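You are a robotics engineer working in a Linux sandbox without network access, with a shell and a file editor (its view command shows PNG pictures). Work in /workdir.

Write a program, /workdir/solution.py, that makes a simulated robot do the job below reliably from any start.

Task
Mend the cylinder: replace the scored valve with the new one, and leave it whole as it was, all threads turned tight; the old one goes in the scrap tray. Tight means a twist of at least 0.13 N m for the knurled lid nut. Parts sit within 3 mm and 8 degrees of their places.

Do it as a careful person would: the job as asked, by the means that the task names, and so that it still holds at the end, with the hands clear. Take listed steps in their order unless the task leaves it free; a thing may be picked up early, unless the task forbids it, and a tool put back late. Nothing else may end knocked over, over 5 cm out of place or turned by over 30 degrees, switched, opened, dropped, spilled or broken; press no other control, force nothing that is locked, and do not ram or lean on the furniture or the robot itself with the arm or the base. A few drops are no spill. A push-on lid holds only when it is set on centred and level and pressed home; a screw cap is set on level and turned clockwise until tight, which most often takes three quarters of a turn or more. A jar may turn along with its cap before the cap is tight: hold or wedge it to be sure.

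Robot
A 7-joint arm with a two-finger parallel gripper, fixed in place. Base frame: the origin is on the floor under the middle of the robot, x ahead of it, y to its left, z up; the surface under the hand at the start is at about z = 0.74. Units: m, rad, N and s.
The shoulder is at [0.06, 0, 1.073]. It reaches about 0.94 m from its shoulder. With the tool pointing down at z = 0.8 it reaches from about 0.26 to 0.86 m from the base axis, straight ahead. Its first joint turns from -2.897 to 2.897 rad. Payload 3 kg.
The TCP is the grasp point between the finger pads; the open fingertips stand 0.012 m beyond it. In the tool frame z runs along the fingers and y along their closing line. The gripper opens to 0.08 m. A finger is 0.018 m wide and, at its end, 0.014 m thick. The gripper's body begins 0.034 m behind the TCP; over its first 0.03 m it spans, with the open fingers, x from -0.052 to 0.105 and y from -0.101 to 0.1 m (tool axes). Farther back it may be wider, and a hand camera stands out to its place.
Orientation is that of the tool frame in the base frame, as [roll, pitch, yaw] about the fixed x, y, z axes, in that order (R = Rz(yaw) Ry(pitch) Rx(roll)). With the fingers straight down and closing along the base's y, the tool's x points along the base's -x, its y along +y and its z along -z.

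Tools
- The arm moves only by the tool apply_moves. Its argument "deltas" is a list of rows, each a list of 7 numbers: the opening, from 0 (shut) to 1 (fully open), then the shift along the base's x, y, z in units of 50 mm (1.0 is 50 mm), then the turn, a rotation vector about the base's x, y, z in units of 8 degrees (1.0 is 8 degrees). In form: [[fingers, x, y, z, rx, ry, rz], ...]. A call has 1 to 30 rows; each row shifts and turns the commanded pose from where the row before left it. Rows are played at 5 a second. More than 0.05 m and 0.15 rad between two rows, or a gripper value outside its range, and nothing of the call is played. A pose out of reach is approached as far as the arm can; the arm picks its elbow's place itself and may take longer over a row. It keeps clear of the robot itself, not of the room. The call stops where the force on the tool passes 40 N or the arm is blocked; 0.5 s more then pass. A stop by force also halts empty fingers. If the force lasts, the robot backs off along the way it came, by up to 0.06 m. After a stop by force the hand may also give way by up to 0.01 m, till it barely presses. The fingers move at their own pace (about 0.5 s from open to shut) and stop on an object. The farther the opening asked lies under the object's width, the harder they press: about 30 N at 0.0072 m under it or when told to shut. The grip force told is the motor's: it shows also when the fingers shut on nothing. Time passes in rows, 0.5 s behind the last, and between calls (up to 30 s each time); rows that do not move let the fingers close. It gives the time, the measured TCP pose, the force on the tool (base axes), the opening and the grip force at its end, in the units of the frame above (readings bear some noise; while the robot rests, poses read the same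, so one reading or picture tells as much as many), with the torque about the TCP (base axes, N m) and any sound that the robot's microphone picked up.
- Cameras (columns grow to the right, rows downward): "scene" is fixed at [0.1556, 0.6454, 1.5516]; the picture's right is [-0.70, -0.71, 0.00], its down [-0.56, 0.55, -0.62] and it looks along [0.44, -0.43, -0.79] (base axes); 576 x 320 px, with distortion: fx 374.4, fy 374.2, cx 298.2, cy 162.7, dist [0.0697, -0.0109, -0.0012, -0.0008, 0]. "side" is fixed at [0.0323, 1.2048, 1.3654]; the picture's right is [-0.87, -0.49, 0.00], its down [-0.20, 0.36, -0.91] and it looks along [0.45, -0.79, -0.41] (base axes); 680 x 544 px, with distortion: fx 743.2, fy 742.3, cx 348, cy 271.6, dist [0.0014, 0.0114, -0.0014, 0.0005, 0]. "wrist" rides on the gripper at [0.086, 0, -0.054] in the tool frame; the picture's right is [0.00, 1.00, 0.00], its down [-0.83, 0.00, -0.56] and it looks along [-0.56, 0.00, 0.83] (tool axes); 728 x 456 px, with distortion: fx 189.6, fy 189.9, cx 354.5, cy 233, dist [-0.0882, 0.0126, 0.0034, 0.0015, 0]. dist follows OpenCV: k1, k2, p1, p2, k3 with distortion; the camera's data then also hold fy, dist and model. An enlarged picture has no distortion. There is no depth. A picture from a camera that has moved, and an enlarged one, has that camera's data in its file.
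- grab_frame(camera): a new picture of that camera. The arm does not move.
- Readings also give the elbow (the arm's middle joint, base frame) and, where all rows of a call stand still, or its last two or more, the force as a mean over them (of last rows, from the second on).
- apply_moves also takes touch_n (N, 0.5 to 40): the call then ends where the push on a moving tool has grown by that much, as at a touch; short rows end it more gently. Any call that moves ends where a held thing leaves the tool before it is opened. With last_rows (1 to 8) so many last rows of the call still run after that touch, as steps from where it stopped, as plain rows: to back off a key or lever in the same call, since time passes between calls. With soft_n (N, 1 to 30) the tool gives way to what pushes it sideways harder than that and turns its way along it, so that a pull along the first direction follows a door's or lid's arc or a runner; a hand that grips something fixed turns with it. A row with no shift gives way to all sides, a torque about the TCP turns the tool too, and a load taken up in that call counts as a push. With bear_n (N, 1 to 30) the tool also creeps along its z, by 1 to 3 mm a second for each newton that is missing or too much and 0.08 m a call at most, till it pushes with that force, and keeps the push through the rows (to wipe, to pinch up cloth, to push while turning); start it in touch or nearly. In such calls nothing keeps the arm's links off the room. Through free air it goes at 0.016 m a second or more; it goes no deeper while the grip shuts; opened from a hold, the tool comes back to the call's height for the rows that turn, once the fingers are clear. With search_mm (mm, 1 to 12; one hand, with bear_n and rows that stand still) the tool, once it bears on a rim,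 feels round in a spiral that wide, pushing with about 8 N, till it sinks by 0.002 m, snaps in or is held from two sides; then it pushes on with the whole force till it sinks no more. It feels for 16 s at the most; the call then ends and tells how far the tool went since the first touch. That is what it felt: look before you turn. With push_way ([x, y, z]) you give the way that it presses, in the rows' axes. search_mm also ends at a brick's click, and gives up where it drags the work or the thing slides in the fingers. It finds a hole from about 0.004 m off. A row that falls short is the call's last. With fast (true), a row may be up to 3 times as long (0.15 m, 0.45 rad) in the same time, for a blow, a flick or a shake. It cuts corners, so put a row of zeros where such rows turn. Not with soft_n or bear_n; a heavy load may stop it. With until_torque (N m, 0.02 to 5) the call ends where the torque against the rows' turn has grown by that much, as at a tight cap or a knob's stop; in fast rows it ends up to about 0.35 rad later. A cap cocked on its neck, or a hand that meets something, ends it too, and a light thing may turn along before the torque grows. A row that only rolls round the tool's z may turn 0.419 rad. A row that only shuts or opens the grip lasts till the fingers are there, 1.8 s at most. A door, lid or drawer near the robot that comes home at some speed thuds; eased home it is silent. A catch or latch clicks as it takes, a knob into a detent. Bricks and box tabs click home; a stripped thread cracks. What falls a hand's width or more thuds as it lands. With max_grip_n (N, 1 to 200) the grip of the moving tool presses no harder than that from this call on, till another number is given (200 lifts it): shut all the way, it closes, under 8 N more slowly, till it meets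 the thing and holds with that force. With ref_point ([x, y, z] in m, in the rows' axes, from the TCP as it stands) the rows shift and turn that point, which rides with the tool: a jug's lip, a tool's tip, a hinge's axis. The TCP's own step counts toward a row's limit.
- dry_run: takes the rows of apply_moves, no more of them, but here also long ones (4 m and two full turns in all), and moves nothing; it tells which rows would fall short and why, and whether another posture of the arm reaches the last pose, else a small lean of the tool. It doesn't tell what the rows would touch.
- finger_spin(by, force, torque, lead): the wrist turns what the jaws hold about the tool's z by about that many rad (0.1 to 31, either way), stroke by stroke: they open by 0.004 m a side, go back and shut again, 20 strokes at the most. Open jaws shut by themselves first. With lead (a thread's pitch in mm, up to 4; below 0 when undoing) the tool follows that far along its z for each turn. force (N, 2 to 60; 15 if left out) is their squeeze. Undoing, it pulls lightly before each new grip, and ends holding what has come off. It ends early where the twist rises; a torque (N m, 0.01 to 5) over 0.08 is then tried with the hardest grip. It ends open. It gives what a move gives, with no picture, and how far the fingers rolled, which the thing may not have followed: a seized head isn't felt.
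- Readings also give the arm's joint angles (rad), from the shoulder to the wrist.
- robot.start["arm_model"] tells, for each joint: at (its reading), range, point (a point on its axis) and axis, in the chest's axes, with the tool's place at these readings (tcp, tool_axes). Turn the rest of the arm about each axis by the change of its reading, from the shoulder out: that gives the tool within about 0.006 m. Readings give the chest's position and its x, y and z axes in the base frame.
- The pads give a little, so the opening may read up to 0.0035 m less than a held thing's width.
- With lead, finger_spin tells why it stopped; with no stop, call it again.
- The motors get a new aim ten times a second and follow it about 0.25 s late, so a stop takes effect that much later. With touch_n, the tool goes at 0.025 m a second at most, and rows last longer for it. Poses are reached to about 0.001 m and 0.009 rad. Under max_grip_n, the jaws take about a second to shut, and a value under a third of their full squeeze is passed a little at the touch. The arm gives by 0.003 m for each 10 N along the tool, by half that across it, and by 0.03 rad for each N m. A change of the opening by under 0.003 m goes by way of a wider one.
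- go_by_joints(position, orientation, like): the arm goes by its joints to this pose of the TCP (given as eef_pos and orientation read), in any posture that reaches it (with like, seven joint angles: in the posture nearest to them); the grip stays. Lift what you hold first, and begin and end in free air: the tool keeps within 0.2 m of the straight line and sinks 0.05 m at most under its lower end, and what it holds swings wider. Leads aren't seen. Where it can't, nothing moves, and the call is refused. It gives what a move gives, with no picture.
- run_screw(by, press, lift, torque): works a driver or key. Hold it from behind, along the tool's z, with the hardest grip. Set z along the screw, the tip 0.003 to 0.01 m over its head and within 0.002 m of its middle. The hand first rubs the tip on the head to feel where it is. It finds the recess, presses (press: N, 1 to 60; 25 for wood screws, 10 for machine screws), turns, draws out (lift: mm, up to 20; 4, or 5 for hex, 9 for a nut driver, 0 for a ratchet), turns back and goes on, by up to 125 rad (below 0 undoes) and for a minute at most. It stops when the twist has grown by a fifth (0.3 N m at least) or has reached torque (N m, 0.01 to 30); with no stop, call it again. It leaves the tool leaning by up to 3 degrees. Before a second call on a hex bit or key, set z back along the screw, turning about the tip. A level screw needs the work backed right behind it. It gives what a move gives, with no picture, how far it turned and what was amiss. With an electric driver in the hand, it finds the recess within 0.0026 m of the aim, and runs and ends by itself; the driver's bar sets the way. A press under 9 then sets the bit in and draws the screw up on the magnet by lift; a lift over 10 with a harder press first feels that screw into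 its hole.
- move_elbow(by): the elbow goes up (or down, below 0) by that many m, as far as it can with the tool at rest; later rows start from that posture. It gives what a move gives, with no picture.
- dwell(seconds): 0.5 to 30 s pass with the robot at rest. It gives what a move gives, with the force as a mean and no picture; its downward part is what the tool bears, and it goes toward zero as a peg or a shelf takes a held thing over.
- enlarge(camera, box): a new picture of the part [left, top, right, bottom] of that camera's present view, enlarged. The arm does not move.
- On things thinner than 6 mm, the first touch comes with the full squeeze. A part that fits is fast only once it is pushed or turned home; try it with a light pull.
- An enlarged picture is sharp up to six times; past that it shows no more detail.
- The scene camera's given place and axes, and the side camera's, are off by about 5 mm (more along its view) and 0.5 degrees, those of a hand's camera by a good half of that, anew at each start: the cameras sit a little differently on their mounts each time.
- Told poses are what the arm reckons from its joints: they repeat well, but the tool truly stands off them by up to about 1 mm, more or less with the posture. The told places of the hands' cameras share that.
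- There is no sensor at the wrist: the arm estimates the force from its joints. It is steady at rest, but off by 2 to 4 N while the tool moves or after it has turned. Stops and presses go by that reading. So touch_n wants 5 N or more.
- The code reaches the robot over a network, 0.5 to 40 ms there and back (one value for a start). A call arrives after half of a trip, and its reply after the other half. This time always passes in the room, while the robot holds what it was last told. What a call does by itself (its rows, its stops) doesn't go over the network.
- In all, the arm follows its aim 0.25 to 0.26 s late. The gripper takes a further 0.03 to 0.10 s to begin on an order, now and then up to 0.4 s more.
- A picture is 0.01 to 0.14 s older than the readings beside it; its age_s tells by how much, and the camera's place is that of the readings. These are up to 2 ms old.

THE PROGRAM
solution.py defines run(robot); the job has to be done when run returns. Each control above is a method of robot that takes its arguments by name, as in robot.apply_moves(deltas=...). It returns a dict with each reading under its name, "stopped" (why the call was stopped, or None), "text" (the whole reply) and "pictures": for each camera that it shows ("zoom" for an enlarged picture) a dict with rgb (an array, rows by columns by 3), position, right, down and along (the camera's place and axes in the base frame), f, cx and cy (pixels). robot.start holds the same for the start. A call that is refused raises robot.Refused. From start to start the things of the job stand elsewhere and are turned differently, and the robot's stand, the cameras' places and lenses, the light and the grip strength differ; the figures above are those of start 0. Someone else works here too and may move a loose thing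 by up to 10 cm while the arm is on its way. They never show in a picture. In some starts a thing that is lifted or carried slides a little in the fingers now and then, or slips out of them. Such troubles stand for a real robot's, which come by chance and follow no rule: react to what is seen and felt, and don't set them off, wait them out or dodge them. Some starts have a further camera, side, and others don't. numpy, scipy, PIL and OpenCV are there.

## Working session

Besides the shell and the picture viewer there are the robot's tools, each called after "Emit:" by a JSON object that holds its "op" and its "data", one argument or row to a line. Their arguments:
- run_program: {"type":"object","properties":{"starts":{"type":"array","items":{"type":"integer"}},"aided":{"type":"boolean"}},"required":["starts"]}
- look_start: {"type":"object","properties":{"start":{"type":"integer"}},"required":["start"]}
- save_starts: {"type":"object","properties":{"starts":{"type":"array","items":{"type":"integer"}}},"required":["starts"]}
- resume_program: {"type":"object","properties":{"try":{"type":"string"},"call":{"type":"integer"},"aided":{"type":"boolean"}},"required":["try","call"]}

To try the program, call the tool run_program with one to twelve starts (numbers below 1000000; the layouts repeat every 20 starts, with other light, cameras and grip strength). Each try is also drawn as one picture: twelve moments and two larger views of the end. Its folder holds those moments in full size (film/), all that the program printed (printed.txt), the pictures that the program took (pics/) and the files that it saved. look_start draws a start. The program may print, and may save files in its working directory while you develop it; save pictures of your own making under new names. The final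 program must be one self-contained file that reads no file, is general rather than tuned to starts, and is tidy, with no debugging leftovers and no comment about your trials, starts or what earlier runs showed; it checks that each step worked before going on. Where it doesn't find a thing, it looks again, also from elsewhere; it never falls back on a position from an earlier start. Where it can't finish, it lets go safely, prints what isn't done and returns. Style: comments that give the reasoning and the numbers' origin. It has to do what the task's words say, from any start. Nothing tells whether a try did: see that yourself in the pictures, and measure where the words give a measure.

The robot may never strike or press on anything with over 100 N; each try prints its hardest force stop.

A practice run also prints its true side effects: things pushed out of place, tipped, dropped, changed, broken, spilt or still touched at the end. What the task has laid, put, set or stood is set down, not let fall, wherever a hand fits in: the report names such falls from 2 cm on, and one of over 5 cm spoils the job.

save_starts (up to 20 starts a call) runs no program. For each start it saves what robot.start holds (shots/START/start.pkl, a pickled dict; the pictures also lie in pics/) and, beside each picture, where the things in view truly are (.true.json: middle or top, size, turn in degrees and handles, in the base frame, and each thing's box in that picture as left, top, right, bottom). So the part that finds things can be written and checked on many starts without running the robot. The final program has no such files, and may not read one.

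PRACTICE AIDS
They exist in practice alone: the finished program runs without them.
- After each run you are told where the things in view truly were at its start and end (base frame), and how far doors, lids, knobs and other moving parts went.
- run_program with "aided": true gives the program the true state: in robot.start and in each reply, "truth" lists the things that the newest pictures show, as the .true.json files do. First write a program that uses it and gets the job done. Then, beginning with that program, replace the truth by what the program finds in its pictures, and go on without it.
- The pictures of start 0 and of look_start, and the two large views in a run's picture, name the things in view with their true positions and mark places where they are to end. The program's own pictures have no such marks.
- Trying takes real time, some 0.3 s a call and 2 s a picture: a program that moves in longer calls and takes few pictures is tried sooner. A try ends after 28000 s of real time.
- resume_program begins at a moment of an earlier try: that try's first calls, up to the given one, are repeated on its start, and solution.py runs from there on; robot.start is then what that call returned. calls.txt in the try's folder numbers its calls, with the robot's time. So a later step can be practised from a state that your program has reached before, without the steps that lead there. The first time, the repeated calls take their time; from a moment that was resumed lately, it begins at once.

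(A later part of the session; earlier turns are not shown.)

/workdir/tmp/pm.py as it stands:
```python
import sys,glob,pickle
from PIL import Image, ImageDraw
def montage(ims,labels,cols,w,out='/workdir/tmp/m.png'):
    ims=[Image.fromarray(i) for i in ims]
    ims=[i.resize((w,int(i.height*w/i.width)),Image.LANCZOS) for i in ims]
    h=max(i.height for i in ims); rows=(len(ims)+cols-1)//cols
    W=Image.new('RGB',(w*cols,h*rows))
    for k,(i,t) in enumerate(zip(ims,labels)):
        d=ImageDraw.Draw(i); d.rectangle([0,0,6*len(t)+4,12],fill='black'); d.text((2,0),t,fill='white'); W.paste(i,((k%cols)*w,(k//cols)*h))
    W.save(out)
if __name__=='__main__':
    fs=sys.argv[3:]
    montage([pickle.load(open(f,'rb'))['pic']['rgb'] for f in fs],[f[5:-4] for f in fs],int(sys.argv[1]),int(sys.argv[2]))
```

```bash
cd /workdir && cat src/e_bench.py; cat tmp/footer.py
```

```text
# ---------------------------------------------------------------- finding things

BENCH_HEIGHT = 0.74             # as told; measured anew once the cylinder is found
OVERVIEW = 0.3                  # TCP above the bench for wide views; the card is 0.265 high
SURE = 0.65                     # right poses have a support over 0.7, wrong ones under 0.6
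LYING = [pose(turn=t) for t in ((0, 0, 0), (np.pi / 2, 0, 0), (0, np.pi / 2, 0), (np.pi, 0, 0))]


class Part:
    def __init__(self, name, shape, place, tip_gap, entry, brass=None):
        self.name, self.shape = name, shape
        self.place = pose(np.array(place) * MM)     # where it belongs, in the cylinder's frame
        self.tip_gap = tip_gap * MM                 # fingertips above its foot when it is gripped
        self.entry = entry * MM                     # this far above its place it is still free
        self.brass = brass                          # tells the two valves apart
        self.is_round = shape.symmetry < np.pi
        self.pose = None                            # where it was last seen or felt
        self.bad_grasps = []


class Bench:
    """What stands where, and the looks that find it out."""

    def __init__(self, arm, parts):
        self.arm, self.parts = arm, parts
        self.fixtures = {BENCH: pose(UP * BENCH_HEIGHT)}

    @property
    def cylinder(self):
        """Its y axis points to the robot's side of the bench."""
        return self.fixtures[BODY]

    @property
    def height(self):
        return self.fixtures[BENCH][2, 3]

    def solids(self, but=None):
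        known = [part for part in self.parts if part.pose is not None and part is not but]
        return [*self.fixtures.items(), *((part.shape, part.pose) for part in known)]

    def hides(self, points, eye, but):
        return np.any([shape.hides(T, points, eye) for shape, T in self.solids(but)], 0)

    def covers(self, points, but):
        """Which points lie in or under something."""
        return self.hides(points, points + UP, but)

    def look(self, point=None, radius=None, at=None):
        view = self.arm.look(point, radius)
        view.screens += self.solids(but=at)
        return view

    def rise_to_view(self, point, yaw):
        """Takes the hand high over a point, or as near to it as the arm reaches up there."""
        out = (point - SHOULDER) * [1, 1, 0]
        z = self.height + OVERVIEW
        goal = hand_pose(SHOULDER + out * np.clip(norm(out), 0.35, 0.72) / norm(out), yaw)
        goal = nudged(goal, [np.clip(wrist_turn(goal), -2.1, 2.1) - wrist_turn(goal)], [5])
        self.arm.move(at_height(self.arm.aim, max(z, self.arm.aim[2, 3])))
        self.arm.move(at_height(goal, z))

    def overviews(self, point, at=None):
        """Wide views of a point from the front, the side and the back, then from farther off."""
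        C = self.cylinder
        for x, y, turn in ((0, 0.05, -1), (0.04, 0, 0), (0, 0, 1), (0.18, 0.05, -1),
                           (-0.18, 0.05, -1), (0, 0.2, -1), (0, -0.12, 1)):
            self.rise_to_view(point + C[:3, :3] @ (x, y, 0), yaw_of(C) + turn * np.pi / 2)
            yield self.look(at=at)

    def spot_cylinder(self, camera):
        """The cylinder's rough pose in one camera's view, or None. The card has green too."""
        z = self.height + PORT_FACE
        for point in green_spots(self.arm.look(camera=camera), z):
            view = self.arm.look(point, 0.12, camera)
            for guess in search(view, WHOLE, pose(point), 0.08):
                T, share = fit([view], WHOLE, guess, UPRIGHT if camera == "wrist" else ON_BENCH)
                if share > 0.6:
                    return aligned(T, level(point, bearing(point) + np.pi / 2), np.pi)
        return None

    def find_cylinder(self):
        for camera in sorted(self.arm.lenses):
            if (T := self.spot_cylinder(camera)) is not None:
                return T
        for yaw in (0.0, 0.6, 1.2, -0.6, -1.2):
            self.rise_to_view(apply(level(SHOULDER, yaw), (0.55, 0, 0)), yaw)
            if (T := self.spot_cylinder("wrist")) is not None:
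                return T
        raise Failed("the cylinder is not to be seen")

    def measure_cylinder(self):
        """Finds the cylinder, and with it how the wrist camera truly sits."""
        arm, C = self.arm, self.find_cylinder()
        self.rise_to_view(apply(C, (0, 0.08, 0)), yaw_of(C) - np.pi / 2)
        views = [arm.look(apply(C, UP * LID_TOP), 0.06)]
        for at, turn in (((0, 0, 0.083), -1), ((0, 0, 0.083), 0), ((0, 0, 0.083), 1),
                         ((0.06, 0.02, 0.15), 0.5), ((0, 0.08, 0.12), 0)):
            for guess in search(views[-1], WHOLE, C, 0.03, count=1):
                C = aligned(fit(views[-1:], WHOLE, guess, ON_BENCH)[0], C, np.pi)
            arm.move(hand_pose(apply(C, at), yaw_of(C) + turn * np.pi / 2))
            views.append(arm.look(apply(C, UP * LID_TOP), 0.05))
        _, C, share = calibrate(views, WHOLE, C, UPRIGHT)
        if share < SURE:
            raise Failed("the close views of the cylinder do not agree")
        # The pictures leave its height some mm in doubt; a light touch on the lid settles that.
        arm.opening = 0
        above = hand_pose(apply(C, UP * (LID_TOP + FINGERTIP + 0.012)), yaw_of(C))
        arm.move(shifted(above, UP * 0.025))
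        arm.move(above)
        touched = arm.feel(shifted(above, -UP * 0.022), force=5)
        felt = arm.tool[2, 3] - FINGERTIP - LID_TOP
        arm.move(shifted(above, UP * 0.025))
        arm.opening = WIDEST
        if touched and abs(felt - C[2, 3]) < 0.008:
            C = at_height(C, felt)
        arm.mount_error, C, _ = calibrate(views, WHOLE, C, ON_BENCH)
        self.fixtures = {BODY: C, BENCH: shifted(C, -UP * PORT_FACE)}

    def sight_cylinder(self):
        """Measures it again: it is not bolted down, and told poses vary with the posture."""
        view = self.look(apply(self.cylinder, UP * 0.015), 0.05)
        T, share = fit([view], BODY, self.cylinder, ON_BENCH)
        if share < 0.55:
            fits = [fit([view], BODY, guess, ON_BENCH)
                    for guess in search(view, BODY, self.cylinder, 0.03)]
            T, share = max(fits, key=lambda found: found[1], default=(T, 0))
        if share >= 0.55:
            self.fixtures[BODY] = aligned(T, self.cylinder, np.pi)

    def survey(self):
        """Notes what the hand must keep clear of, and where parts can be laid down."""
        ground = self.fixtures[BENCH]
        self.rise_to_view(apply(ground, (0, 0.08, 0)), yaw_of(ground) - np.pi / 2)
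        view = self.look()
        if (foot := card_foot(view, ground)) is not None:
            self.fixtures[CARD] = foot @ pose(turn=(CARD_LEAN, 0, 0))
        self.spots, self.room = bare_ground(view, apply(ground, UP * MM))
        self.spot_tray(view, PARTS_TRAY, ground[:3, 3])
        if not self.spot_tray(view, SCRAP_TRAY, ground[:3, 3]):
            self.find_scrap_tray(ground[:3, 3])

    def spot_tray(self, view, shape, near):
        """The scrap tray is a strong yellow (hue 45) and the parts tray blue (hue 212)."""
        hue, saturation = (45, 0.6) if shape is SCRAP_TRAY else (212, 0.3)
        for guess in search(view, shape, at_height(pose(near), self.height + 0.004), 0.4, count=4):
            T, share = fit([view], shape, guess, ON_BENCH, (6, 4, 3, 2, 2))
            seen = np.median(view.colours(apply(T, shape.points * [0.7, 0.7, 0])), 1)
            if share > 0.4 and abs(seen[0] - hue) < 20 and seen[1] > saturation:
                self.fixtures[shape] = T
                return True
        return False

    def find_scrap_tray(self, near):
        self.fixtures.pop(SCRAP_TRAY, None)
        views = itertools.chain([self.look()], self.overviews(near))
        if not any(self.spot_tray(view, SCRAP_TRAY, near) for view in views):
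            raise Failed("the scrap tray is not to be seen")
        return self.fixtures[SCRAP_TRAY]

    def laid_flat(self, view, part, T, share):
        """One view judges distance and lean poorly: prefers a pose flat on what lies below."""
        axis = np.argmax(abs(T[2, :3]))
        tilt = np.cross(T[:3, axis] * np.sign(T[2, axis]), UP)
        flat = nudged(T, tilt, (3, 4, 5))
        heights = np.arange(0, 0.12, 0.25 * MM)
        feet = apply(at_height(flat, 0), part.shape.points[::8] * 0.7) * [1, 1, 0]
        solid = self.covers(feet[:, None] + UP * (self.height + heights[:, None]), part)
        z = self.height + np.median(solid.sum(1)) * heights[1] + part.shape.size[axis] / 2
        lowered = shifted(flat, view.on_plane(view.project(T[:3, 3]), z) - T[:3, 3])
        lowered, lowered_share = fit([view], part.shape, lowered, ON_BENCH)
        # The scale gives the distance to within 3 %.
        near = norm((lowered - T)[:3, 3]) < 0.03 * norm((view.camera - T)[:3, 3])
        if near and lowered_share > share - 0.08:
            return lowered
        return flat if norm(tilt) < 0.1 else T

    def recognise(self, part, guesses, radius):
        """Looks closely for the part within radius of some guesses at one point; notes its pose."""
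        shape, point = part.shape, guesses[0][:3, 3]
        view = self.look(point, shape.radius + radius, at=part)
        starts = [T for guess in guesses for T in (guess, *search(view, shape, guess, radius))]
        best, found = 0, None
        for T, share in (fit([view], shape, start, FREE) for start in starts):
            # A plainer side matches a part of the true side's edges: count them, not their share.
            merit = (share - 0.4) * len(match_edges(view, shape, T, MM)[0])
            _, saturation, value = np.median(view.colours(apply(T, shape.points * 0.75)), 1)
            brass = saturation > 0.45 or value > 0.8        # 0.7 against 0.2, unless it glares
            taken = any(norm((T - S)[:3, 3]) < 0.012 and len(other.points) == len(shape.points)
                        for other, S in self.solids(but=part))
            if (share > SURE and merit > best and part.brass in (None, brass) and not taken
                    and abs(T[2, 3] - point[2]) < 0.04):
                best, found = merit, (T, share)
        if found:
            T = self.laid_flat(view, part, *found)
            part.pose = aligned(T, guesses[0], shape.symmetry) if lean_of(T) < 0.5 else T
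        return bool(found)

    def sight(self, part):
        """Whether the part is about where it should be, as seen from where the hand is."""
        return self.recognise(part, [part.pose], 0.012)

    def find(self, part):
        """Searches round where the part last was, or else round the cylinder."""
        last = self.cylinder if part.pose is None else part.pose
        middle = np.r_[last[:2, 3], self.height + part.shape.size[2] / 2]
        large = part.shape.radius > 0.03
        for view in self.overviews(middle, at=part):
            # The cylinder does not screen here, since the part may lie on top of it.
            view.screens = [view.screens[0]] + [s for s in view.screens if s[0] is CARD]
            points = list(lone_spots(view, middle)[:6])
            if large:
                points[:0] = [T[:3, 3] for T in search(view, part.shape, pose(middle), 0.3)]
            for point in points:
                # It lies where the line of sight first comes down on something.
                ray = np.array([view.on_plane(view.project(point), self.height + z)
                                for z in np.arange(0.12, -0.002, -MM)])
                at = ray[self.covers(ray - UP * part.shape.size[2] / 2, part).argmax()]
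                ways = LYING[:1] if large else LYING
                if self.recognise(part, [level(at, yaw_of(last)) @ way for way in ways],
                                  0.039 if large else 0.02):
                    return
        raise Failed(f"the {part.name} is not to be seen")

# ======== development logging only
import pickle as _pk, builtins as _b, traceback as _tb, sys as _sys
_LOG=open('log.txt','w')
def log(*a):
    with np.printoptions(precision=2,suppress=True,linewidth=250): _b.print(*a,file=_LOG,flush=True)
def print(*a):
    log('PRINT',*a); _b.print(*a)
def P6(T): return '%s %s'%(np.round(T[:3,3]*1e3,1),np.round(Rotation.from_matrix(T[:3,:3]).as_euler('xyz',degrees=True),1))
np.set_printoptions(suppress=True)
class _Proxy:
    def __init__(s,r): s._r=r; s.start=r.start; s.Refused=r.Refused; s.n=0; s.seen=set(); s.last=r.start; s.truth=r.start.get('truth',[])
    def __getattr__(s,name):
        def f(**kw):
            r=getattr(s._r,name)(**kw); s.n+=1
            st='>'.join(x.name for x in _tb.extract_stack()[:-1] if x.filename.endswith('solution.py') and x.name not in('run','play','<lambda>','w','handle','<genexpr>'))
            if 'eef_pos' in r:
                s.last=r
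                skip=('t:','eef_pos','orientation','wrist_force','ft_torque','grip_width','grasp_force','joint','elbow','chest','mean force')
                ex=[l[:110] for l in r['text'].split('\n') if not l.startswith(skip)]
                o={k:v for k,v in kw.items() if k not in('deltas','seconds')}
                log('#%d'%s.n,st,o or '','t',r['t'],np.array(r['eef_pos'])*1e3,r['orientation'],'F',r['wrist_force'],'Tz',r['ft_torque'][2],'w',r['grip_width'],r['grasp_force'],'q7',r['joint angles'][6],ex or '')
            elif name=='dry_run': log('#%d'%s.n,st,r['text'][:150])
            if r.get('pictures'):
                pic=dict(list(r['pictures'].values())[0]); pic['png']=cv2.imencode('.png',pic.pop('rgb'))[1]
                _pk.dump(dict(tag=st,pic=pic,truth=r.get('truth'),read={k:v for k,v in s.last.items() if k not in('pictures','truth')},E=getattr(getattr(_Proxy,'arm',None),'mount_error',np.eye(4)) if kw.get('camera')=='wrist' else np.eye(4)),open('v%03d.pkl'%s.n,'wb'))
                log('#%d'%s.n,'PIC',st)
            if 'truth' in r:
                s.truth=r['truth']; now=set()
                for t in r['truth']:
                    if 'centre' in t and 'yaw' in t:
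                        k=(t['name'],*t['centre'],t['yaw'],t['tilt']); now.add(k)
                        if k not in s.seen: log('      TRUE',*k)
                s.seen=now
            return r
        return f
_run=run
_init=Arm.__init__
def _i(self,robot): _Proxy.arm=self; _init(self,robot)
Arm.__init__=_i
def run(robot):
    _run(_Proxy(robot))

_ENV=globals()
def _trace(cls,name,show):
    f=getattr(cls,name)
    def w(self,*a,**k):
        loc={}
        def prof(frame,ev,arg):
            if ev=='call' and frame.f_code is f.__code__: loc['f']=frame; _sys.setprofile(None)
        _sys.setprofile(prof)
        try: return f(self,*a,**k)
        finally:
            _sys.setprofile(None)
            try: log('@'+name,*eval('['+show+']',{**_ENV,**dict(loc['f'].f_locals)}))
            except Exception as e: log('@'+name,'?',repr(e))
    setattr(cls,name,w)
_trace(Bench,'measure_cylinder','P6(C),P6(arm.mount_error),share,felt,[round(float(support(v,WHOLE,C)),2) for v in views]')
_trace(Bench,'sight_cylinder','P6(T),round(share,2)')
_trace(Bench,'spot_tray','shape.size[0],P6(T),round(share,2),seen')
_trace(Bench,'survey','foot is not None and P6(foot),(self.room>.07).sum()')
_trace(Bench,'recognise','part.name,np.round(point*1e3),len(guesses),found and (P6(found[0]),round(float(found[1]),2),P6(part.pose))')
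_trace(Hand,'choose_grasp','part.name,round(_,2),P6(hand@FINGERS_DOWN),opening')
_trace(Hand,'check_hold','part.name,round(share,2),P6(self.hold@FINGERS_DOWN)')
_trace(Hand,'seat','part.name,offset,P6(inv(bench.cylinder@part.place)@part.pose)')
_trace(Hand,'inspect','part.name,round(share,2),P6(off)')
```

```bash
cd /workdir && cat src/f_job.py; cat tmp/dev.py
```

```text
# ---------------------------------------------------------------- handling parts

HOVER = 0.035                   # from this far above a grasp the camera sees the whole part
LEANS = np.radians([0, 15, -15, 30, -30, 44])   # farther, the camera or the box meets the bench
PITCH = 1.0                     # mm; the studs are M6
TIGHT = 0.13                    # N m, as asked
TIGHTEN_TO = 0.25               # the wrist's reading is 0.1 N m in doubt; near this the pads slip
THREAD = 0.004                  # a nut slides onto its stud to this far above the lid


def upright_lean(hold):
    """The hand's lean at which a part, at hold in the tool's frame, stands upright."""
    return np.arctan2(hold[0, 2], -hold[2, 2])


def is_square(hold):
    """Whether a part held so can be fitted: within 10 degrees of upright, the jaws across it."""
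    return norm(turn_between(hold, FINGERS_DOWN)) < np.radians(10)


class Hand:
    """Takes, carries and puts down the parts."""

    def __init__(self, arm, bench):
        self.arm, self.bench = arm, bench
        self.held = None
        self.hold = None                # the held part's pose in the tool's frame

    def is_clear(self, T, opening, part):
        """Whether the hand and wrist can come straight down to T, touching nothing but part."""
        spread = np.linspace(-0.1, 0.1, 6)
        wrist = wrist_point(T) + list(itertools.product(spread, spread, [-0.08]))
        return not self.bench.covers(np.vstack([apply(T, hand_skin(opening)), wrist]), part).any()

    def route(self, goal):
        """Up, across at the lowest height that clears everything, and down."""
        start = self.arm.aim
        if norm((goal - start)[:2, 3]) < 0.01 and norm(turn_between(start, goal)) < 0.2:
            return [goal]
        # A part that has slid to the fingertips hangs up to 0.03 m under the TCP.
        lowest = self.bench.cylinder[2, 3] + STUD_TOP + 0.034
        for z in np.linspace(lowest, self.bench.height + OVERVIEW, 7):
            up, over = (at_height(T, max(z, T[2, 3])) for T in (start, goal))
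            if all(self.is_clear(T, WIDEST, self.held) for T in self.arm.path(up, over, 0.02)):
                break
        return [up, over, goal]

    def travel(self, goal):
        for T in self.route(goal):
            self.arm.move(T, 0.025 if self.held else 0.04)

    def can_go(self, T, opening, part):
        """The straight arm is 0.719 m from shoulder to wrist."""
        return (norm(wrist_point(T) - SHOULDER) < 0.716 and abs(wrist_turn(T)) < 2.75
                and self.is_clear(T, opening, part) and self.arm.reaches(self.route(T)))

    def grasps(self, part):
        """Ways to grip the part, as (cost, hand pose, opening); the square one costs least."""
        T, size = part.pose, part.shape.size
        half = size[np.argmax(abs(T[2, :3]))] / 2
        tumbled = lean_of(T) > 1
        for turn in np.radians(range(0, 360, 15 if part.is_round else 90)):
            side = T @ pose(turn=(0, 0, turn))
            crosswise = abs(np.sin(turn)) > 0.5 and not part.is_round
            width, roll = size[0 if crosswise else 1], np.arcsin(np.clip(side[2, 1], -1, 1))
            if abs(roll) > 0.5 or width > WIDEST - 0.012:
                continue
            skews = [0] if part.is_round else [0, 0.4, -0.4]    # the jaws turn a box square
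            for lean, skew, slack, raised in itertools.product(
                    LEANS, skews, (0.012, 0.005), (0, 0.003, 0.006)):
                gap = raised + (0.003 if lean else part.tip_gap)
                opening = round(width + slack + abs(skew) * size[0] * 0.8, 3)
                if gap > 2 * half - 0.003 or opening > WIDEST:
                    continue
                rise = gap - half + FINGERTIP * np.cos(lean) + 0.009 * abs(np.sin(lean))
                # A part that is to be turned over must lie on the tool's axis.
                at = (rise * np.tan(lean) * tumbled, 0, rise)
                yaw = heading(side) + skew
                hand = hand_pose(apply(level(T[:3, 3], yaw), at), yaw, lean, roll)
                needed = upright_lean(inv(hand) @ T)
                left_over = abs(needed - np.clip(needed, LEANS.min(), LEANS.max()))
                failures = sum(norm(turn_between(hand, bad)) < 0.2
                               and norm((hand - bad)[:3, 3]) < 0.01 for bad in part.bad_grasps)
                cost = (3 * left_over + (crosswise or abs(needed) > 0.15) + 0.5 * abs(lean)
                        + 3 * abs(skew) + 3 * abs(roll) + 80 * raised - 30 * slack + 1.5 * failures
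                        + 0.05 * abs(wrap(yaw - yaw_of(self.bench.cylinder))))
                yield cost, hand, opening

    def choose_grasp(self, part):
        top = part.pose[:3, 3] + UP * part.shape.size[2] / 2
        for _, hand, opening in sorted(self.grasps(part), key=lambda grasp: grasp[0]):
            eye = (hand @ self.arm.mount)[:3, 3] + UP * HOVER
            if not self.bench.hides(top, eye, part) and self.can_go(hand, opening, part):
                return hand, opening
        raise Failed(f"the hand cannot get at the {part.name} where it lies")

    def straddle(self, part):
        """Sets the open jaws round the part, after a last look that it is still there."""
        arm, planned = self.arm, part.pose
        hand, opening = self.choose_grasp(part)
        arm.opening = opening
        self.travel(shifted(hand, UP * HOVER))
        if not self.bench.sight(part):
            raise Setback("it is no longer where it was")
        shift, turn = (part.pose - planned)[:3, 3], turn_between(planned, part.pose)
        if norm(shift) > 0.005 or norm(turn) > 0.2:
            raise Setback("it lies otherwise than it seemed to")
        hand = nudged(hand, [*shift, turn[2]], UPRIGHT)
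        if not arm.feel(hand):
            arm.settle(hand)
        elif arm.tool[2, 3] < hand[2, 3] + 0.003:
            arm.move(shifted(arm.aim, UP * MM))
        else:
            part.bad_grasps.append(hand)
            raise Setback("the fingers met something beside it")

    def is_on_stud(self, part):
        x, y, z = apply(inv(self.bench.cylinder), part.pose[:3, 3])
        return part.is_round and z > LID_TOP and norm(np.array(STUDS) * MM - (x, y)).min() < 0.004

    def unscrew(self):
        """The four turns of thread take two calls, as a call ends after a minute."""
        for _ in range(4):
            stop = self.arm.spin(by=-31, force=40, lead=-PITCH, torque=0.6)
            if "come off" in stop:
                return
            if stop:
                break
        raise Setback("it did not come off its stud")

    def take(self, part):
        arm = self.arm
        self.straddle(part)
        grasp = arm.aim
        self.hold = inv(arm.tool) @ part.pose
        if self.is_on_stud(part):
            self.unscrew()
        else:
            arm.grip(0)
        # The pads give, so the opening reads up to 3.5 mm under the width.
        if abs(part.shape.size[:2] - 0.001 - arm.width).min() > 0.003:
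            part.bad_grasps.append(grasp)
            raise Setback("the jaws did not shut on it")
        # Shutting has centred the part and laid two of its sides against the pads.
        across = self.hold[1, :2]
        turn = np.arctan2(across[1], across[0])
        turn -= 0 if part.is_round else wrap(turn, np.pi / 2)
        side = self.hold[:3, :2] @ (np.cos(turn), np.sin(turn))
        self.hold = nudged(self.hold, [-self.hold[1, 3], *np.cross(side, (0, 1, 0))], (1, 3, 4, 5))
        self.held, lying = part, part.pose
        if arm.feel(shifted(arm.aim, UP * max(part.entry, 0.02)), force=12):
            self.held = None
            raise Setback("it is caught on something")
        self.check_hold()
        if self.grip_depth() < 0.004 and lean_of(lying) < 0.1 and self.is_on_bench(lying):
            self.set_down(part, grasp)
            raise Setback("it slid to the fingertips")

    def is_on_bench(self, T):
        return T[2, 3] < self.bench.height + 0.02

    def grip_depth(self):
        return FINGERTIP - apply(self.hold, self.held.shape.points)[:, 2].min()

    def check_hold(self):
        """Measures how the part sits in the jaws; it may have slid down or swung in them."""
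        part, shape = self.held, self.held.shape
        view = self.arm.look((self.arm.tool @ self.hold)[:3, 3], 1.3 * shape.radius + 0.005)
        tool = self.arm.tool
        best, share = None, 0
        for swing, along, drop in itertools.product(
                (0, 0.3, -0.3, 0.6, -0.6), (0, 0.004, -0.004), (0, 2, 4, 6, 8, 10, 12, 14, -2)):
            guess = nudged(tool @ self.hold, (along, swing), (0, 4), tool[:3, :3])
            T, seen = fit([view], shape, shifted(guess, -UP * drop * MM), FREE)
            if seen > share + 0.02 and abs(apply(inv(tool), T[:3, 3])[1]) < 0.003:
                best, share = T, seen
            if share > 0.75 and drop < 0:
                break
        if share < SURE:
            raise Setback("it is not to be seen between the fingers")
        if part.is_round:
            # The pads keep its axis square to the closing line; a picture shows that less well.
            best = nudged(best, np.cross(best[:3, 2], -tool[:3, 1]) * (best[:3, 2] @ tool[:3, 1]),
                          (3, 4, 5))
        part.pose = best
        self.hold = aligned(inv(tool) @ best, FINGERS_DOWN, shape.symmetry)

    def laying_pose(self, part, spots):
        """The hand's pose to lay the held part, as upright as may be, on the first free spot."""
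        lean = np.clip(upright_lean(self.hold), LEANS.min(), LEANS.max())
        opening = round(self.arm.width + 0.012, 3)
        forward = yaw_of(self.bench.cylinder)
        for spot, turn in itertools.product(spots, (0, -1, 1)):
            hand = hand_pose((0, 0, 0), forward + turn * np.pi / 2, lean)
            points = apply(hand @ self.hold, part.shape.points)
            foot = min(points[:, 2].min(), apply(hand, hand_skin(opening))[:, 2].min() - MM)
            hand = shifted(hand, spot - np.r_[points[:, :2].mean(0), foot])
            again = hand_pose(spot + UP * (FINGERTIP + part.tip_gap), forward)
            if self.is_clear(again, opening, part) and self.can_go(hand, opening, part):
                return hand
        raise Failed(f"there is no room to lay the {part.name} down")

    def let_go(self):
        self.held.pose, self.held = self.arm.tool @ self.hold, None
        self.arm.grip(self.arm.width + 0.012)
        self.arm.move(shifted(self.arm.aim, UP * HOVER), 0.015)

    def set_down(self, part, hand):
        """Lowers the part until it is felt to stand, and only then lets go."""
        self.travel(shifted(hand, UP * 0.025))
        for _ in range(3):
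            # The force reading drifts in motion, so a stop in mid air is not yet a touch.
            before = self.arm.tool[2, 3]
            touched = self.arm.feel(shifted(hand, -UP * 0.006))
            if not touched or self.arm.tool[2, 3] < hand[2, 3] + 0.002 \
                    or before - self.arm.tool[2, 3] < 0.002:
                break
        self.let_go()
        if lean_of(part.pose) < 0.6:
            part.pose = level(part.pose[:3, 3], yaw_of(part.pose))
        if not self.bench.sight(part):
            self.bench.find(part)

    def park(self, part):
        """Lays the part on bare bench before the cylinder, with room for the fingers round it."""
        bench = self.bench
        room = part.shape.radius + 0.025
        spots = bench.spots[bench.room > room] - UP * MM
        for other in bench.parts:
            if other is not part:
                apart = norm(spots[:, :2] - other.pose[:2, 3])
                spots = spots[apart > room + other.shape.radius + 0.015]
        handy = apply(bench.fixtures[BENCH], (0, 0.14, 0))
        self.set_down(part, self.laying_pose(part, spots[np.argsort(norm(spots - handy))]))
        if lean_of(part.pose) > 0.1:
            raise Setback("it does not stand upright yet")

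    def seat(self, part, proud=0.0):
        """Lowers the part into its place on the cylinder, or to proud above it, and lets go."""
        arm, bench = self.arm, self.bench

        def above(height, offset=(0, 0)):
            if not is_square(self.hold):
                raise Setback("it needs a new grip before it can be fitted")
            return bench.cylinder @ pose((*offset, height)) @ part.place @ inv(self.hold)

        self.travel(above(part.entry + 0.02))
        self.check_hold()
        bench.sight_cylinder()
        # If it stands on an edge, try again round the aim, a little more than the play away.
        ring = [0.7 * MM * np.array([np.cos(a), np.sin(a)]) for a in np.arange(6) * np.pi / 3]
        for offset in [(0, 0), (0, 0), *ring]:
            for _ in range(2):
                if not arm.feel(above(part.entry, offset), force=10):
                    arm.settle(above(part.entry, offset))
                before = self.hold
                self.check_hold()
                if norm((self.hold - before)[:3, 3]) < 0.0015:
                    break
            arm.settle(above(part.entry, offset))
            arm.feel(shifted(arm.aim, -UP * (part.entry - proud + 0.004)))
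            if arm.tool[2, 3] < above(proud + 0.0013)[2, 3]:    # half the valve frame's height
                return self.let_go()
        arm.feel(above(part.entry + 0.01), force=12)
        raise Setback("it does not go down into its place")

    def inspect(self, part):
        """Checks that the part is home; it takes two views to tell 'high' from 'aside'."""
        bench = self.bench
        C, views = bench.cylinder, []
        part.pose = C @ part.place
        for turn in (0, -np.pi / 2):
            self.travel(hand_pose(apply(C, UP * 0.08), yaw_of(C) + turn))
            view = bench.look(apply(C, UP * 0.02), 0.05)
            # Each view is set right by the cylinder in it, which takes the arm's own error out.
            seen, share = fit([view], BODY, C, ON_BENCH)
            if share > 0.55:
                view.camera = C @ inv(seen) @ view.camera
            view.screens = [screen for screen in view.screens if screen[0] is not part.shape]
            views.append(view)
        T, share = max((fit(views, part.shape, shifted(part.pose, UP * z), FREE)
                        for z in (0, 0.002, 0.004)), key=lambda found: found[1])
        off = inv(part.pose) @ aligned(T, part.pose, part.shape.symmetry)
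        if share < 0.55 or norm(off[:2, 3]) > 0.002 or abs(off[2, 3]) > 0.0013 \
                or norm(turn_between(np.eye(4), off)) > np.radians(4):
            raise Setback("it does not sit in its place")

    def recover(self, part):
        """After a setback: frees the hand and finds out where the part is."""
        arm = self.arm
        if self.held and arm.width > 0.005:
            return self.park(part)
        if self.held:
            part.pose, self.held = arm.tool @ self.hold, None
        arm.grip(max(arm.opening, arm.width + 0.008))
        arm.move(at_height(arm.aim, max(arm.aim[2, 3], part.pose[2, 3] + HOVER)), 0.015)
        arm.grip(WIDEST)
        if not self.bench.sight(part):
            self.bench.find(part)

    def handle(self, part, put):
        """Takes the part and puts it by put(part), starting over after each setback."""
        for attempt in range(12):
            try:
                if attempt:
                    self.recover(part)
                self.take(part)
                return put(part)
            except Setback as setback:
                print(f"The {part.name}: {setback}.")
        raise Failed(f"the {part.name} could not be put where it belongs")


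# ---------------------------------------------------------------- the job

class Job:
    def __init__(self, robot):
        # Fingertips stay 1.3 mm or more off what a part lies on, and off the valve's frame.
        self.nuts = [Part("nut", nut_shape(), (*stud, 32.5), 2, 13) for stud in STUDS]
        self.lid = Part("lid", lid_shape(), (0, 0, 22), 1.3, 21)
        self.chest = Part("chest", chest_shape(), (0, 0, 9), 2.5, 39)
        self.old = Part("scored valve", valve_shape(), (0, 0, 7.5), 4, 6, brass=False)
        self.new = Part("new valve", valve_shape(), (0, 0, 7.5), 4, 6, brass=True)
        self.arm = Arm(robot)
        self.bench = Bench(self.arm, [*self.nuts, self.lid, self.chest, self.old, self.new])
        self.hand = Hand(self.arm, self.bench)

    def steps(self):
        def step(part, put):
            return functools.partial(self.hand.handle, part, put)

        return [("find the things", self.look_round),
                *(("take a nut off", step(nut, self.hand.park)) for nut in self.nuts),
                ("take the lid off", step(self.lid, self.hand.park)),
                ("take the chest off", step(self.chest, self.hand.park)),
                ("scrap the scored valve", step(self.old, self.scrap)),
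                ("fit the new valve", step(self.new, self.fit_on)),
                ("fit the chest", step(self.chest, self.fit_on)),
                ("fit the lid", step(self.lid, self.fit_on)),
                *(("screw a nut on tight", step(nut, self.screw_on)) for nut in self.nuts),
                ("check the scrap tray", self.check_scrap)]

    def look_round(self):
        self.bench.measure_cylinder()
        for part in (*self.nuts, self.lid, self.chest, self.old):
            part.pose = self.bench.cylinder @ part.place
        self.bench.survey()
        self.bench.find(self.new)

    def go_to_scrap_tray(self):
        """Goes to where the tray was and looks for it, until it is found under the hand."""
        bench = self.bench
        for _ in range(4):
            was = bench.fixtures[SCRAP_TRAY][:3, 3]
            self.hand.travel(hand_pose(was + UP * 0.1, yaw_of(bench.cylinder)))
            tray = bench.find_scrap_tray(was)
            if norm(tray[:3, 3] - was) < 0.015:
                return tray
        raise Failed("the scrap tray does not stay put")

    def is_scrapped(self, tray):
        """All of the valve is inside the rim, and it lies on the tray's floor."""
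        points = apply(inv(tray) @ self.old.pose, self.old.shape.points)
        inside = np.all(abs(points[:, :2]) < SCRAP_TRAY.size[:2] / 2)
        return inside and abs(points[:, 2].min()) < 0.004

    def scrap(self, valve):
        tray = self.go_to_scrap_tray()
        self.hand.check_hold()
        spots = apply(tray, [(0, 0, 0), (0.02, 0, 0), (-0.02, 0, 0)])
        self.hand.set_down(valve, self.hand.laying_pose(valve, spots))
        if not self.is_scrapped(self.go_to_scrap_tray()):
            raise Setback("it is not in the scrap tray")

    def check_scrap(self):
        tray = self.go_to_scrap_tray()
        if not self.bench.sight(self.old):
            self.bench.find(self.old)
        if not self.is_scrapped(tray):
            self.hand.handle(self.old, self.scrap)

    def fit_on(self, part):
        self.hand.seat(part)
        self.hand.inspect(part)

    def screw_on(self, nut):
        """Tight is two grips in a row that each feel the twist, with the nut down on the lid."""
        self.hand.seat(nut, proud=THREAD)
        nut.pose = shifted(self.bench.cylinder @ nut.place, UP * THREAD)
        felt = 0
        for _ in range(7):
            self.hand.straddle(nut)
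            stop = self.arm.spin(by=31, force=30, lead=PITCH, torque=TIGHTEN_TO)
            if "nothing" in stop:
                raise Setback("it left the stud")
            slip = re.search(r"([\d.]+) N m", stop)
            twist = TIGHTEN_TO if "torque asked" in stop else float(slip[1]) if slip else 0
            felt = felt + 1 if twist > 1.2 * TIGHT else 0
            if felt == 2:
                return self.hand.inspect(nut)
        raise Setback("it does not come tight")

    def stand_clear(self):
        """Lays down whatever is still held, and takes the open hand up and away."""
        if self.hand.held and self.arm.width > 0.005:
            self.hand.park(self.hand.held)
        self.arm.grip(max(self.arm.opening, self.arm.width + 0.008))
        self.arm.move(at_height(self.arm.aim, self.bench.height + OVERVIEW))


def run(robot):
    job = Job(robot)
    steps = job.steps()
    troubles = (Failed, Setback, robot.Refused)
    try:
        while steps:
            steps[0][1]()
            steps.pop(0)
        print("The new valve is in, both nuts are tight and the old valve is in the scrap tray.")
    except troubles as trouble:
        print(f"Stopped, as {trouble}. Not done: {'; '.join(name for name, _ in steps)}.")
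    try:
        job.stand_clear()
    except troubles as trouble:
        print(f"The hand could not stand clear, as {trouble}.")
import glob,pickle,sys,time,json
sys.path.insert(0,'/workdir/tmp')
from pm import montage
for f in sorted(glob.glob('/workdir/src/[a-c]*.py')): exec(compile(open(f).read(),f,'exec'))
np.set_printoptions(precision=2,suppress=True,linewidth=200)
L=lambda f: pickle.load(open(f,'rb'))
def tr(d,name): return [t for t in d['truth'] if t['name']==name and 'centre' in t]
def TT(t): return level(t['centre'],np.radians(t['yaw']))
def draw(view,shape,T,im=None,col=(255,0,255)):
    im=view.rgb.copy() if im is None else im
    p,_=shape.outline(apply(inv(T),view.camera[:3,3])); p=apply(T,p)
    for u,v in view.project(p[view.sees(p)]): cv2.circle(im,(int(round(u*16)),int(round(v*16))),14,col,-1,cv2.LINE_AA,4)
    return im
def PV(f):
    j=json.load(open(f+'.json')); j['rgb']=cv2.imread(f+'.png')[:,:,::-1].copy(); return View(j)
exec(compile(open('/workdir/src/d_arm.py').read(),'d_arm','exec'))
def LD(f):
    d=L(f)
    if 'png' in d['pic']: d['pic']['rgb']=cv2.imdecode(d['pic']['png'],1)
    r=d['read']; d['tool']=pose(r['eef_pos'],Rotation.from_euler('xyz',r['orientation']).as_rotvec())
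    return d
def VW(d): return View(d['pic'],d.get('E',np.eye(4)),[(hand_shape(d['read']['grip_width']),d['tool'])])
def P6(T): return '%s %s'%(np.round(T[:3,3]*1e3,1),np.round(Rotation.from_matrix(T[:3,:3]).as_euler('xyz',degrees=True),1))
```

Emit:
{"op": "run_program", "data": {
  "starts": [0,7,13],
  "aided": true
}}

```text
start 0: the program ran to its end; ended at 370 s after 125 calls; force stops 0; side effects: none; picture: runs/011_start0/film.png
truly, at the start (base frame, m): new valve middle [0.591, 0.543, 0.751], turned -131.0 degrees; green valve chest middle [0.605, 0.345, 0.811], turned -90.0 degrees; valve chest lid middle [0.605, 0.345, 0.824], turned -90.0 degrees; knurled lid nut middle [0.62, 0.316, 0.834], turned -90.0 degrees; knurled lid nut middle [0.59, 0.374, 0.834], turned -90.0 degrees; scrap tray top [0.582, 0.105, 0.744], turned -99.0 degrees; scrap tray middle [0.582, 0.105, 0.746], turned -99.0 degrees
truly, at the end (base frame, m): new valve middle [0.591, 0.543, 0.751], turned -131.0 degrees; green valve chest middle [0.604, 0.345, 0.811], turned -90.0 degrees; valve chest lid middle [0.604, 0.345, 0.824], turned -90.0 degrees; knurled lid nut middle [0.464, 0.348, 0.746], turned -90.0 degrees; knurled lid nut middle [0.497, 0.321, 0.749], turned -9.0 degrees; scrap tray top [0.582, 0.105, 0.744], turned -99.0 degrees; shallow blue tray middle [0.619, 0.592, 0.746], turned -89.0 degrees; lagged steam cylinder middle [0.604, 0.345, 0.789], turned -90.0 degrees
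The nut: it slipped out of the fingers.
The nut: it is no longer where it was.
Stopped, as the hand cannot get at the nut where it lies. Not done: take a nut off; take the lid off; take the chest off; scrap the scored valve; fit the new valve; fit the chest; fit the lid; screw a nut on tight; screw a nut on tight; check the scrap tray.

start 7: the program ran to its end; ended at 4429 s after 1091 calls; force stops 2, the hardest at 40 N; side effects: none; picture: runs/011_start7/film.png
truly, at the start (base frame, m): new valve middle [0.661, 0.559, 0.751], turned -86.0 degrees; green valve chest middle [0.655, 0.295, 0.811], turned -90.0 degrees; valve chest lid middle [0.655, 0.295, 0.824], turned -90.0 degrees; knurled lid nut middle [0.67, 0.266, 0.834], turned -90.0 degrees; knurled lid nut middle [0.64, 0.324, 0.834], turned -90.0 degrees; scrap tray top [0.628, 0.038, 0.744], turned -55.0 degrees
truly, at the end (base frame, m): new valve middle [0.652, 0.291, 0.809], turned -92.0 degrees; green valve chest middle [0.651, 0.291, 0.811], turned -92.0 degrees; valve chest lid middle [0.652, 0.291, 0.824], turned -92.0 degrees; knurled lid nut middle [0.665, 0.261, 0.834], turned -170.0 degrees; knurled lid nut middle [0.491, 0.24, 0.746], turned -92.0 degrees; scored valve middle [0.627, 0.032, 0.751], turned -90.0 degrees; scrap tray top [0.628, 0.038, 0.744], turned -55.0 degrees; lagged steam cylinder middle [0.651, 0.291, 0.789], turned -92.0 degrees; valve chest leaflet middle [0.933, 0.147, 0.873], turned -82.0 degrees; scrap tray middle [0.628, 0.038, 0.746], turned -55.0 degrees; shallow blue tray middle [0.685, 0.556, 0.746], turned -88.0 degrees
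The new valve: it needs a new grip before it can be fitted.
The nut: it lies otherwise than it seemed to.
The nut: it lies otherwise than it seemed to.
The nut: it does not come tight.
The nut: it did not come off its stud.
The nut: it did not come off its stud.
The nut: it does not come tight.
The nut: it did not come off its stud.
The nut: it lies otherwise than it seemed to.
The nut: it lies otherwise than it seemed to.
The nut: it lies otherwise than it seemed to.
The nut: it does not come tight.
The nut: it did not come off its stud.
Stopped, as the nut could not be put where it belongs. Not done: screw a nut on tight; screw a nut on tight; check the scrap tray.

start 13: the program ran to its end; ended at 445 s after 175 calls; force stops 0; side effects: none; picture: runs/011_start13/film.png
truly, at the start (base frame, m): new valve middle [0.619, 0.533, 0.751], turned -115.0 degrees; green valve chest middle [0.605, 0.295, 0.811], turned -90.0 degrees; valve chest lid middle [0.605, 0.295, 0.824], turned -90.0 degrees; knurled lid nut middle [0.62, 0.266, 0.834], turned -90.0 degrees; knurled lid nut middle [0.59, 0.324, 0.834], turned -90.0 degrees; scrap tray top [0.615, 0.086, 0.744], turned -110.0 degrees; lagged steam cylinder middle [0.605, 0.295, 0.789], turned -90.0 degrees; scrap tray middle [0.615, 0.086, 0.746], turned -110.0 degrees
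truly, at the end (base frame, m): new valve middle [0.619, 0.533, 0.751], turned -115.0 degrees; green valve chest middle [0.478, 0.168, 0.749], turned -90.0 degrees; valve chest lid middle [0.441, 0.396, 0.744], turned -90.0 degrees; knurled lid nut middle [0.466, 0.298, 0.746], turned -88.0 degrees; knurled lid nut middle [0.417, 0.25, 0.746], turned -90.0 degrees; scored valve middle [0.612, 0.081, 0.751], turned -90.0 degrees; scrap tray top [0.615, 0.086, 0.744], turned -110.0 degrees; scrap tray middle [0.615, 0.086, 0.746], turned -110.0 degrees; lagged steam cylinder middle [0.605, 0.295, 0.789], turned -90.0 degrees; valve chest leaflet middle [0.887, 0.212, 0.873], turned -93.0 degrees
Stopped, as the hand cannot get at the new valve where it lies. Not done: fit the new valve; fit the chest; fit the lid; screw a nut on tight; screw a nut on tight; check the scrap tray.
```

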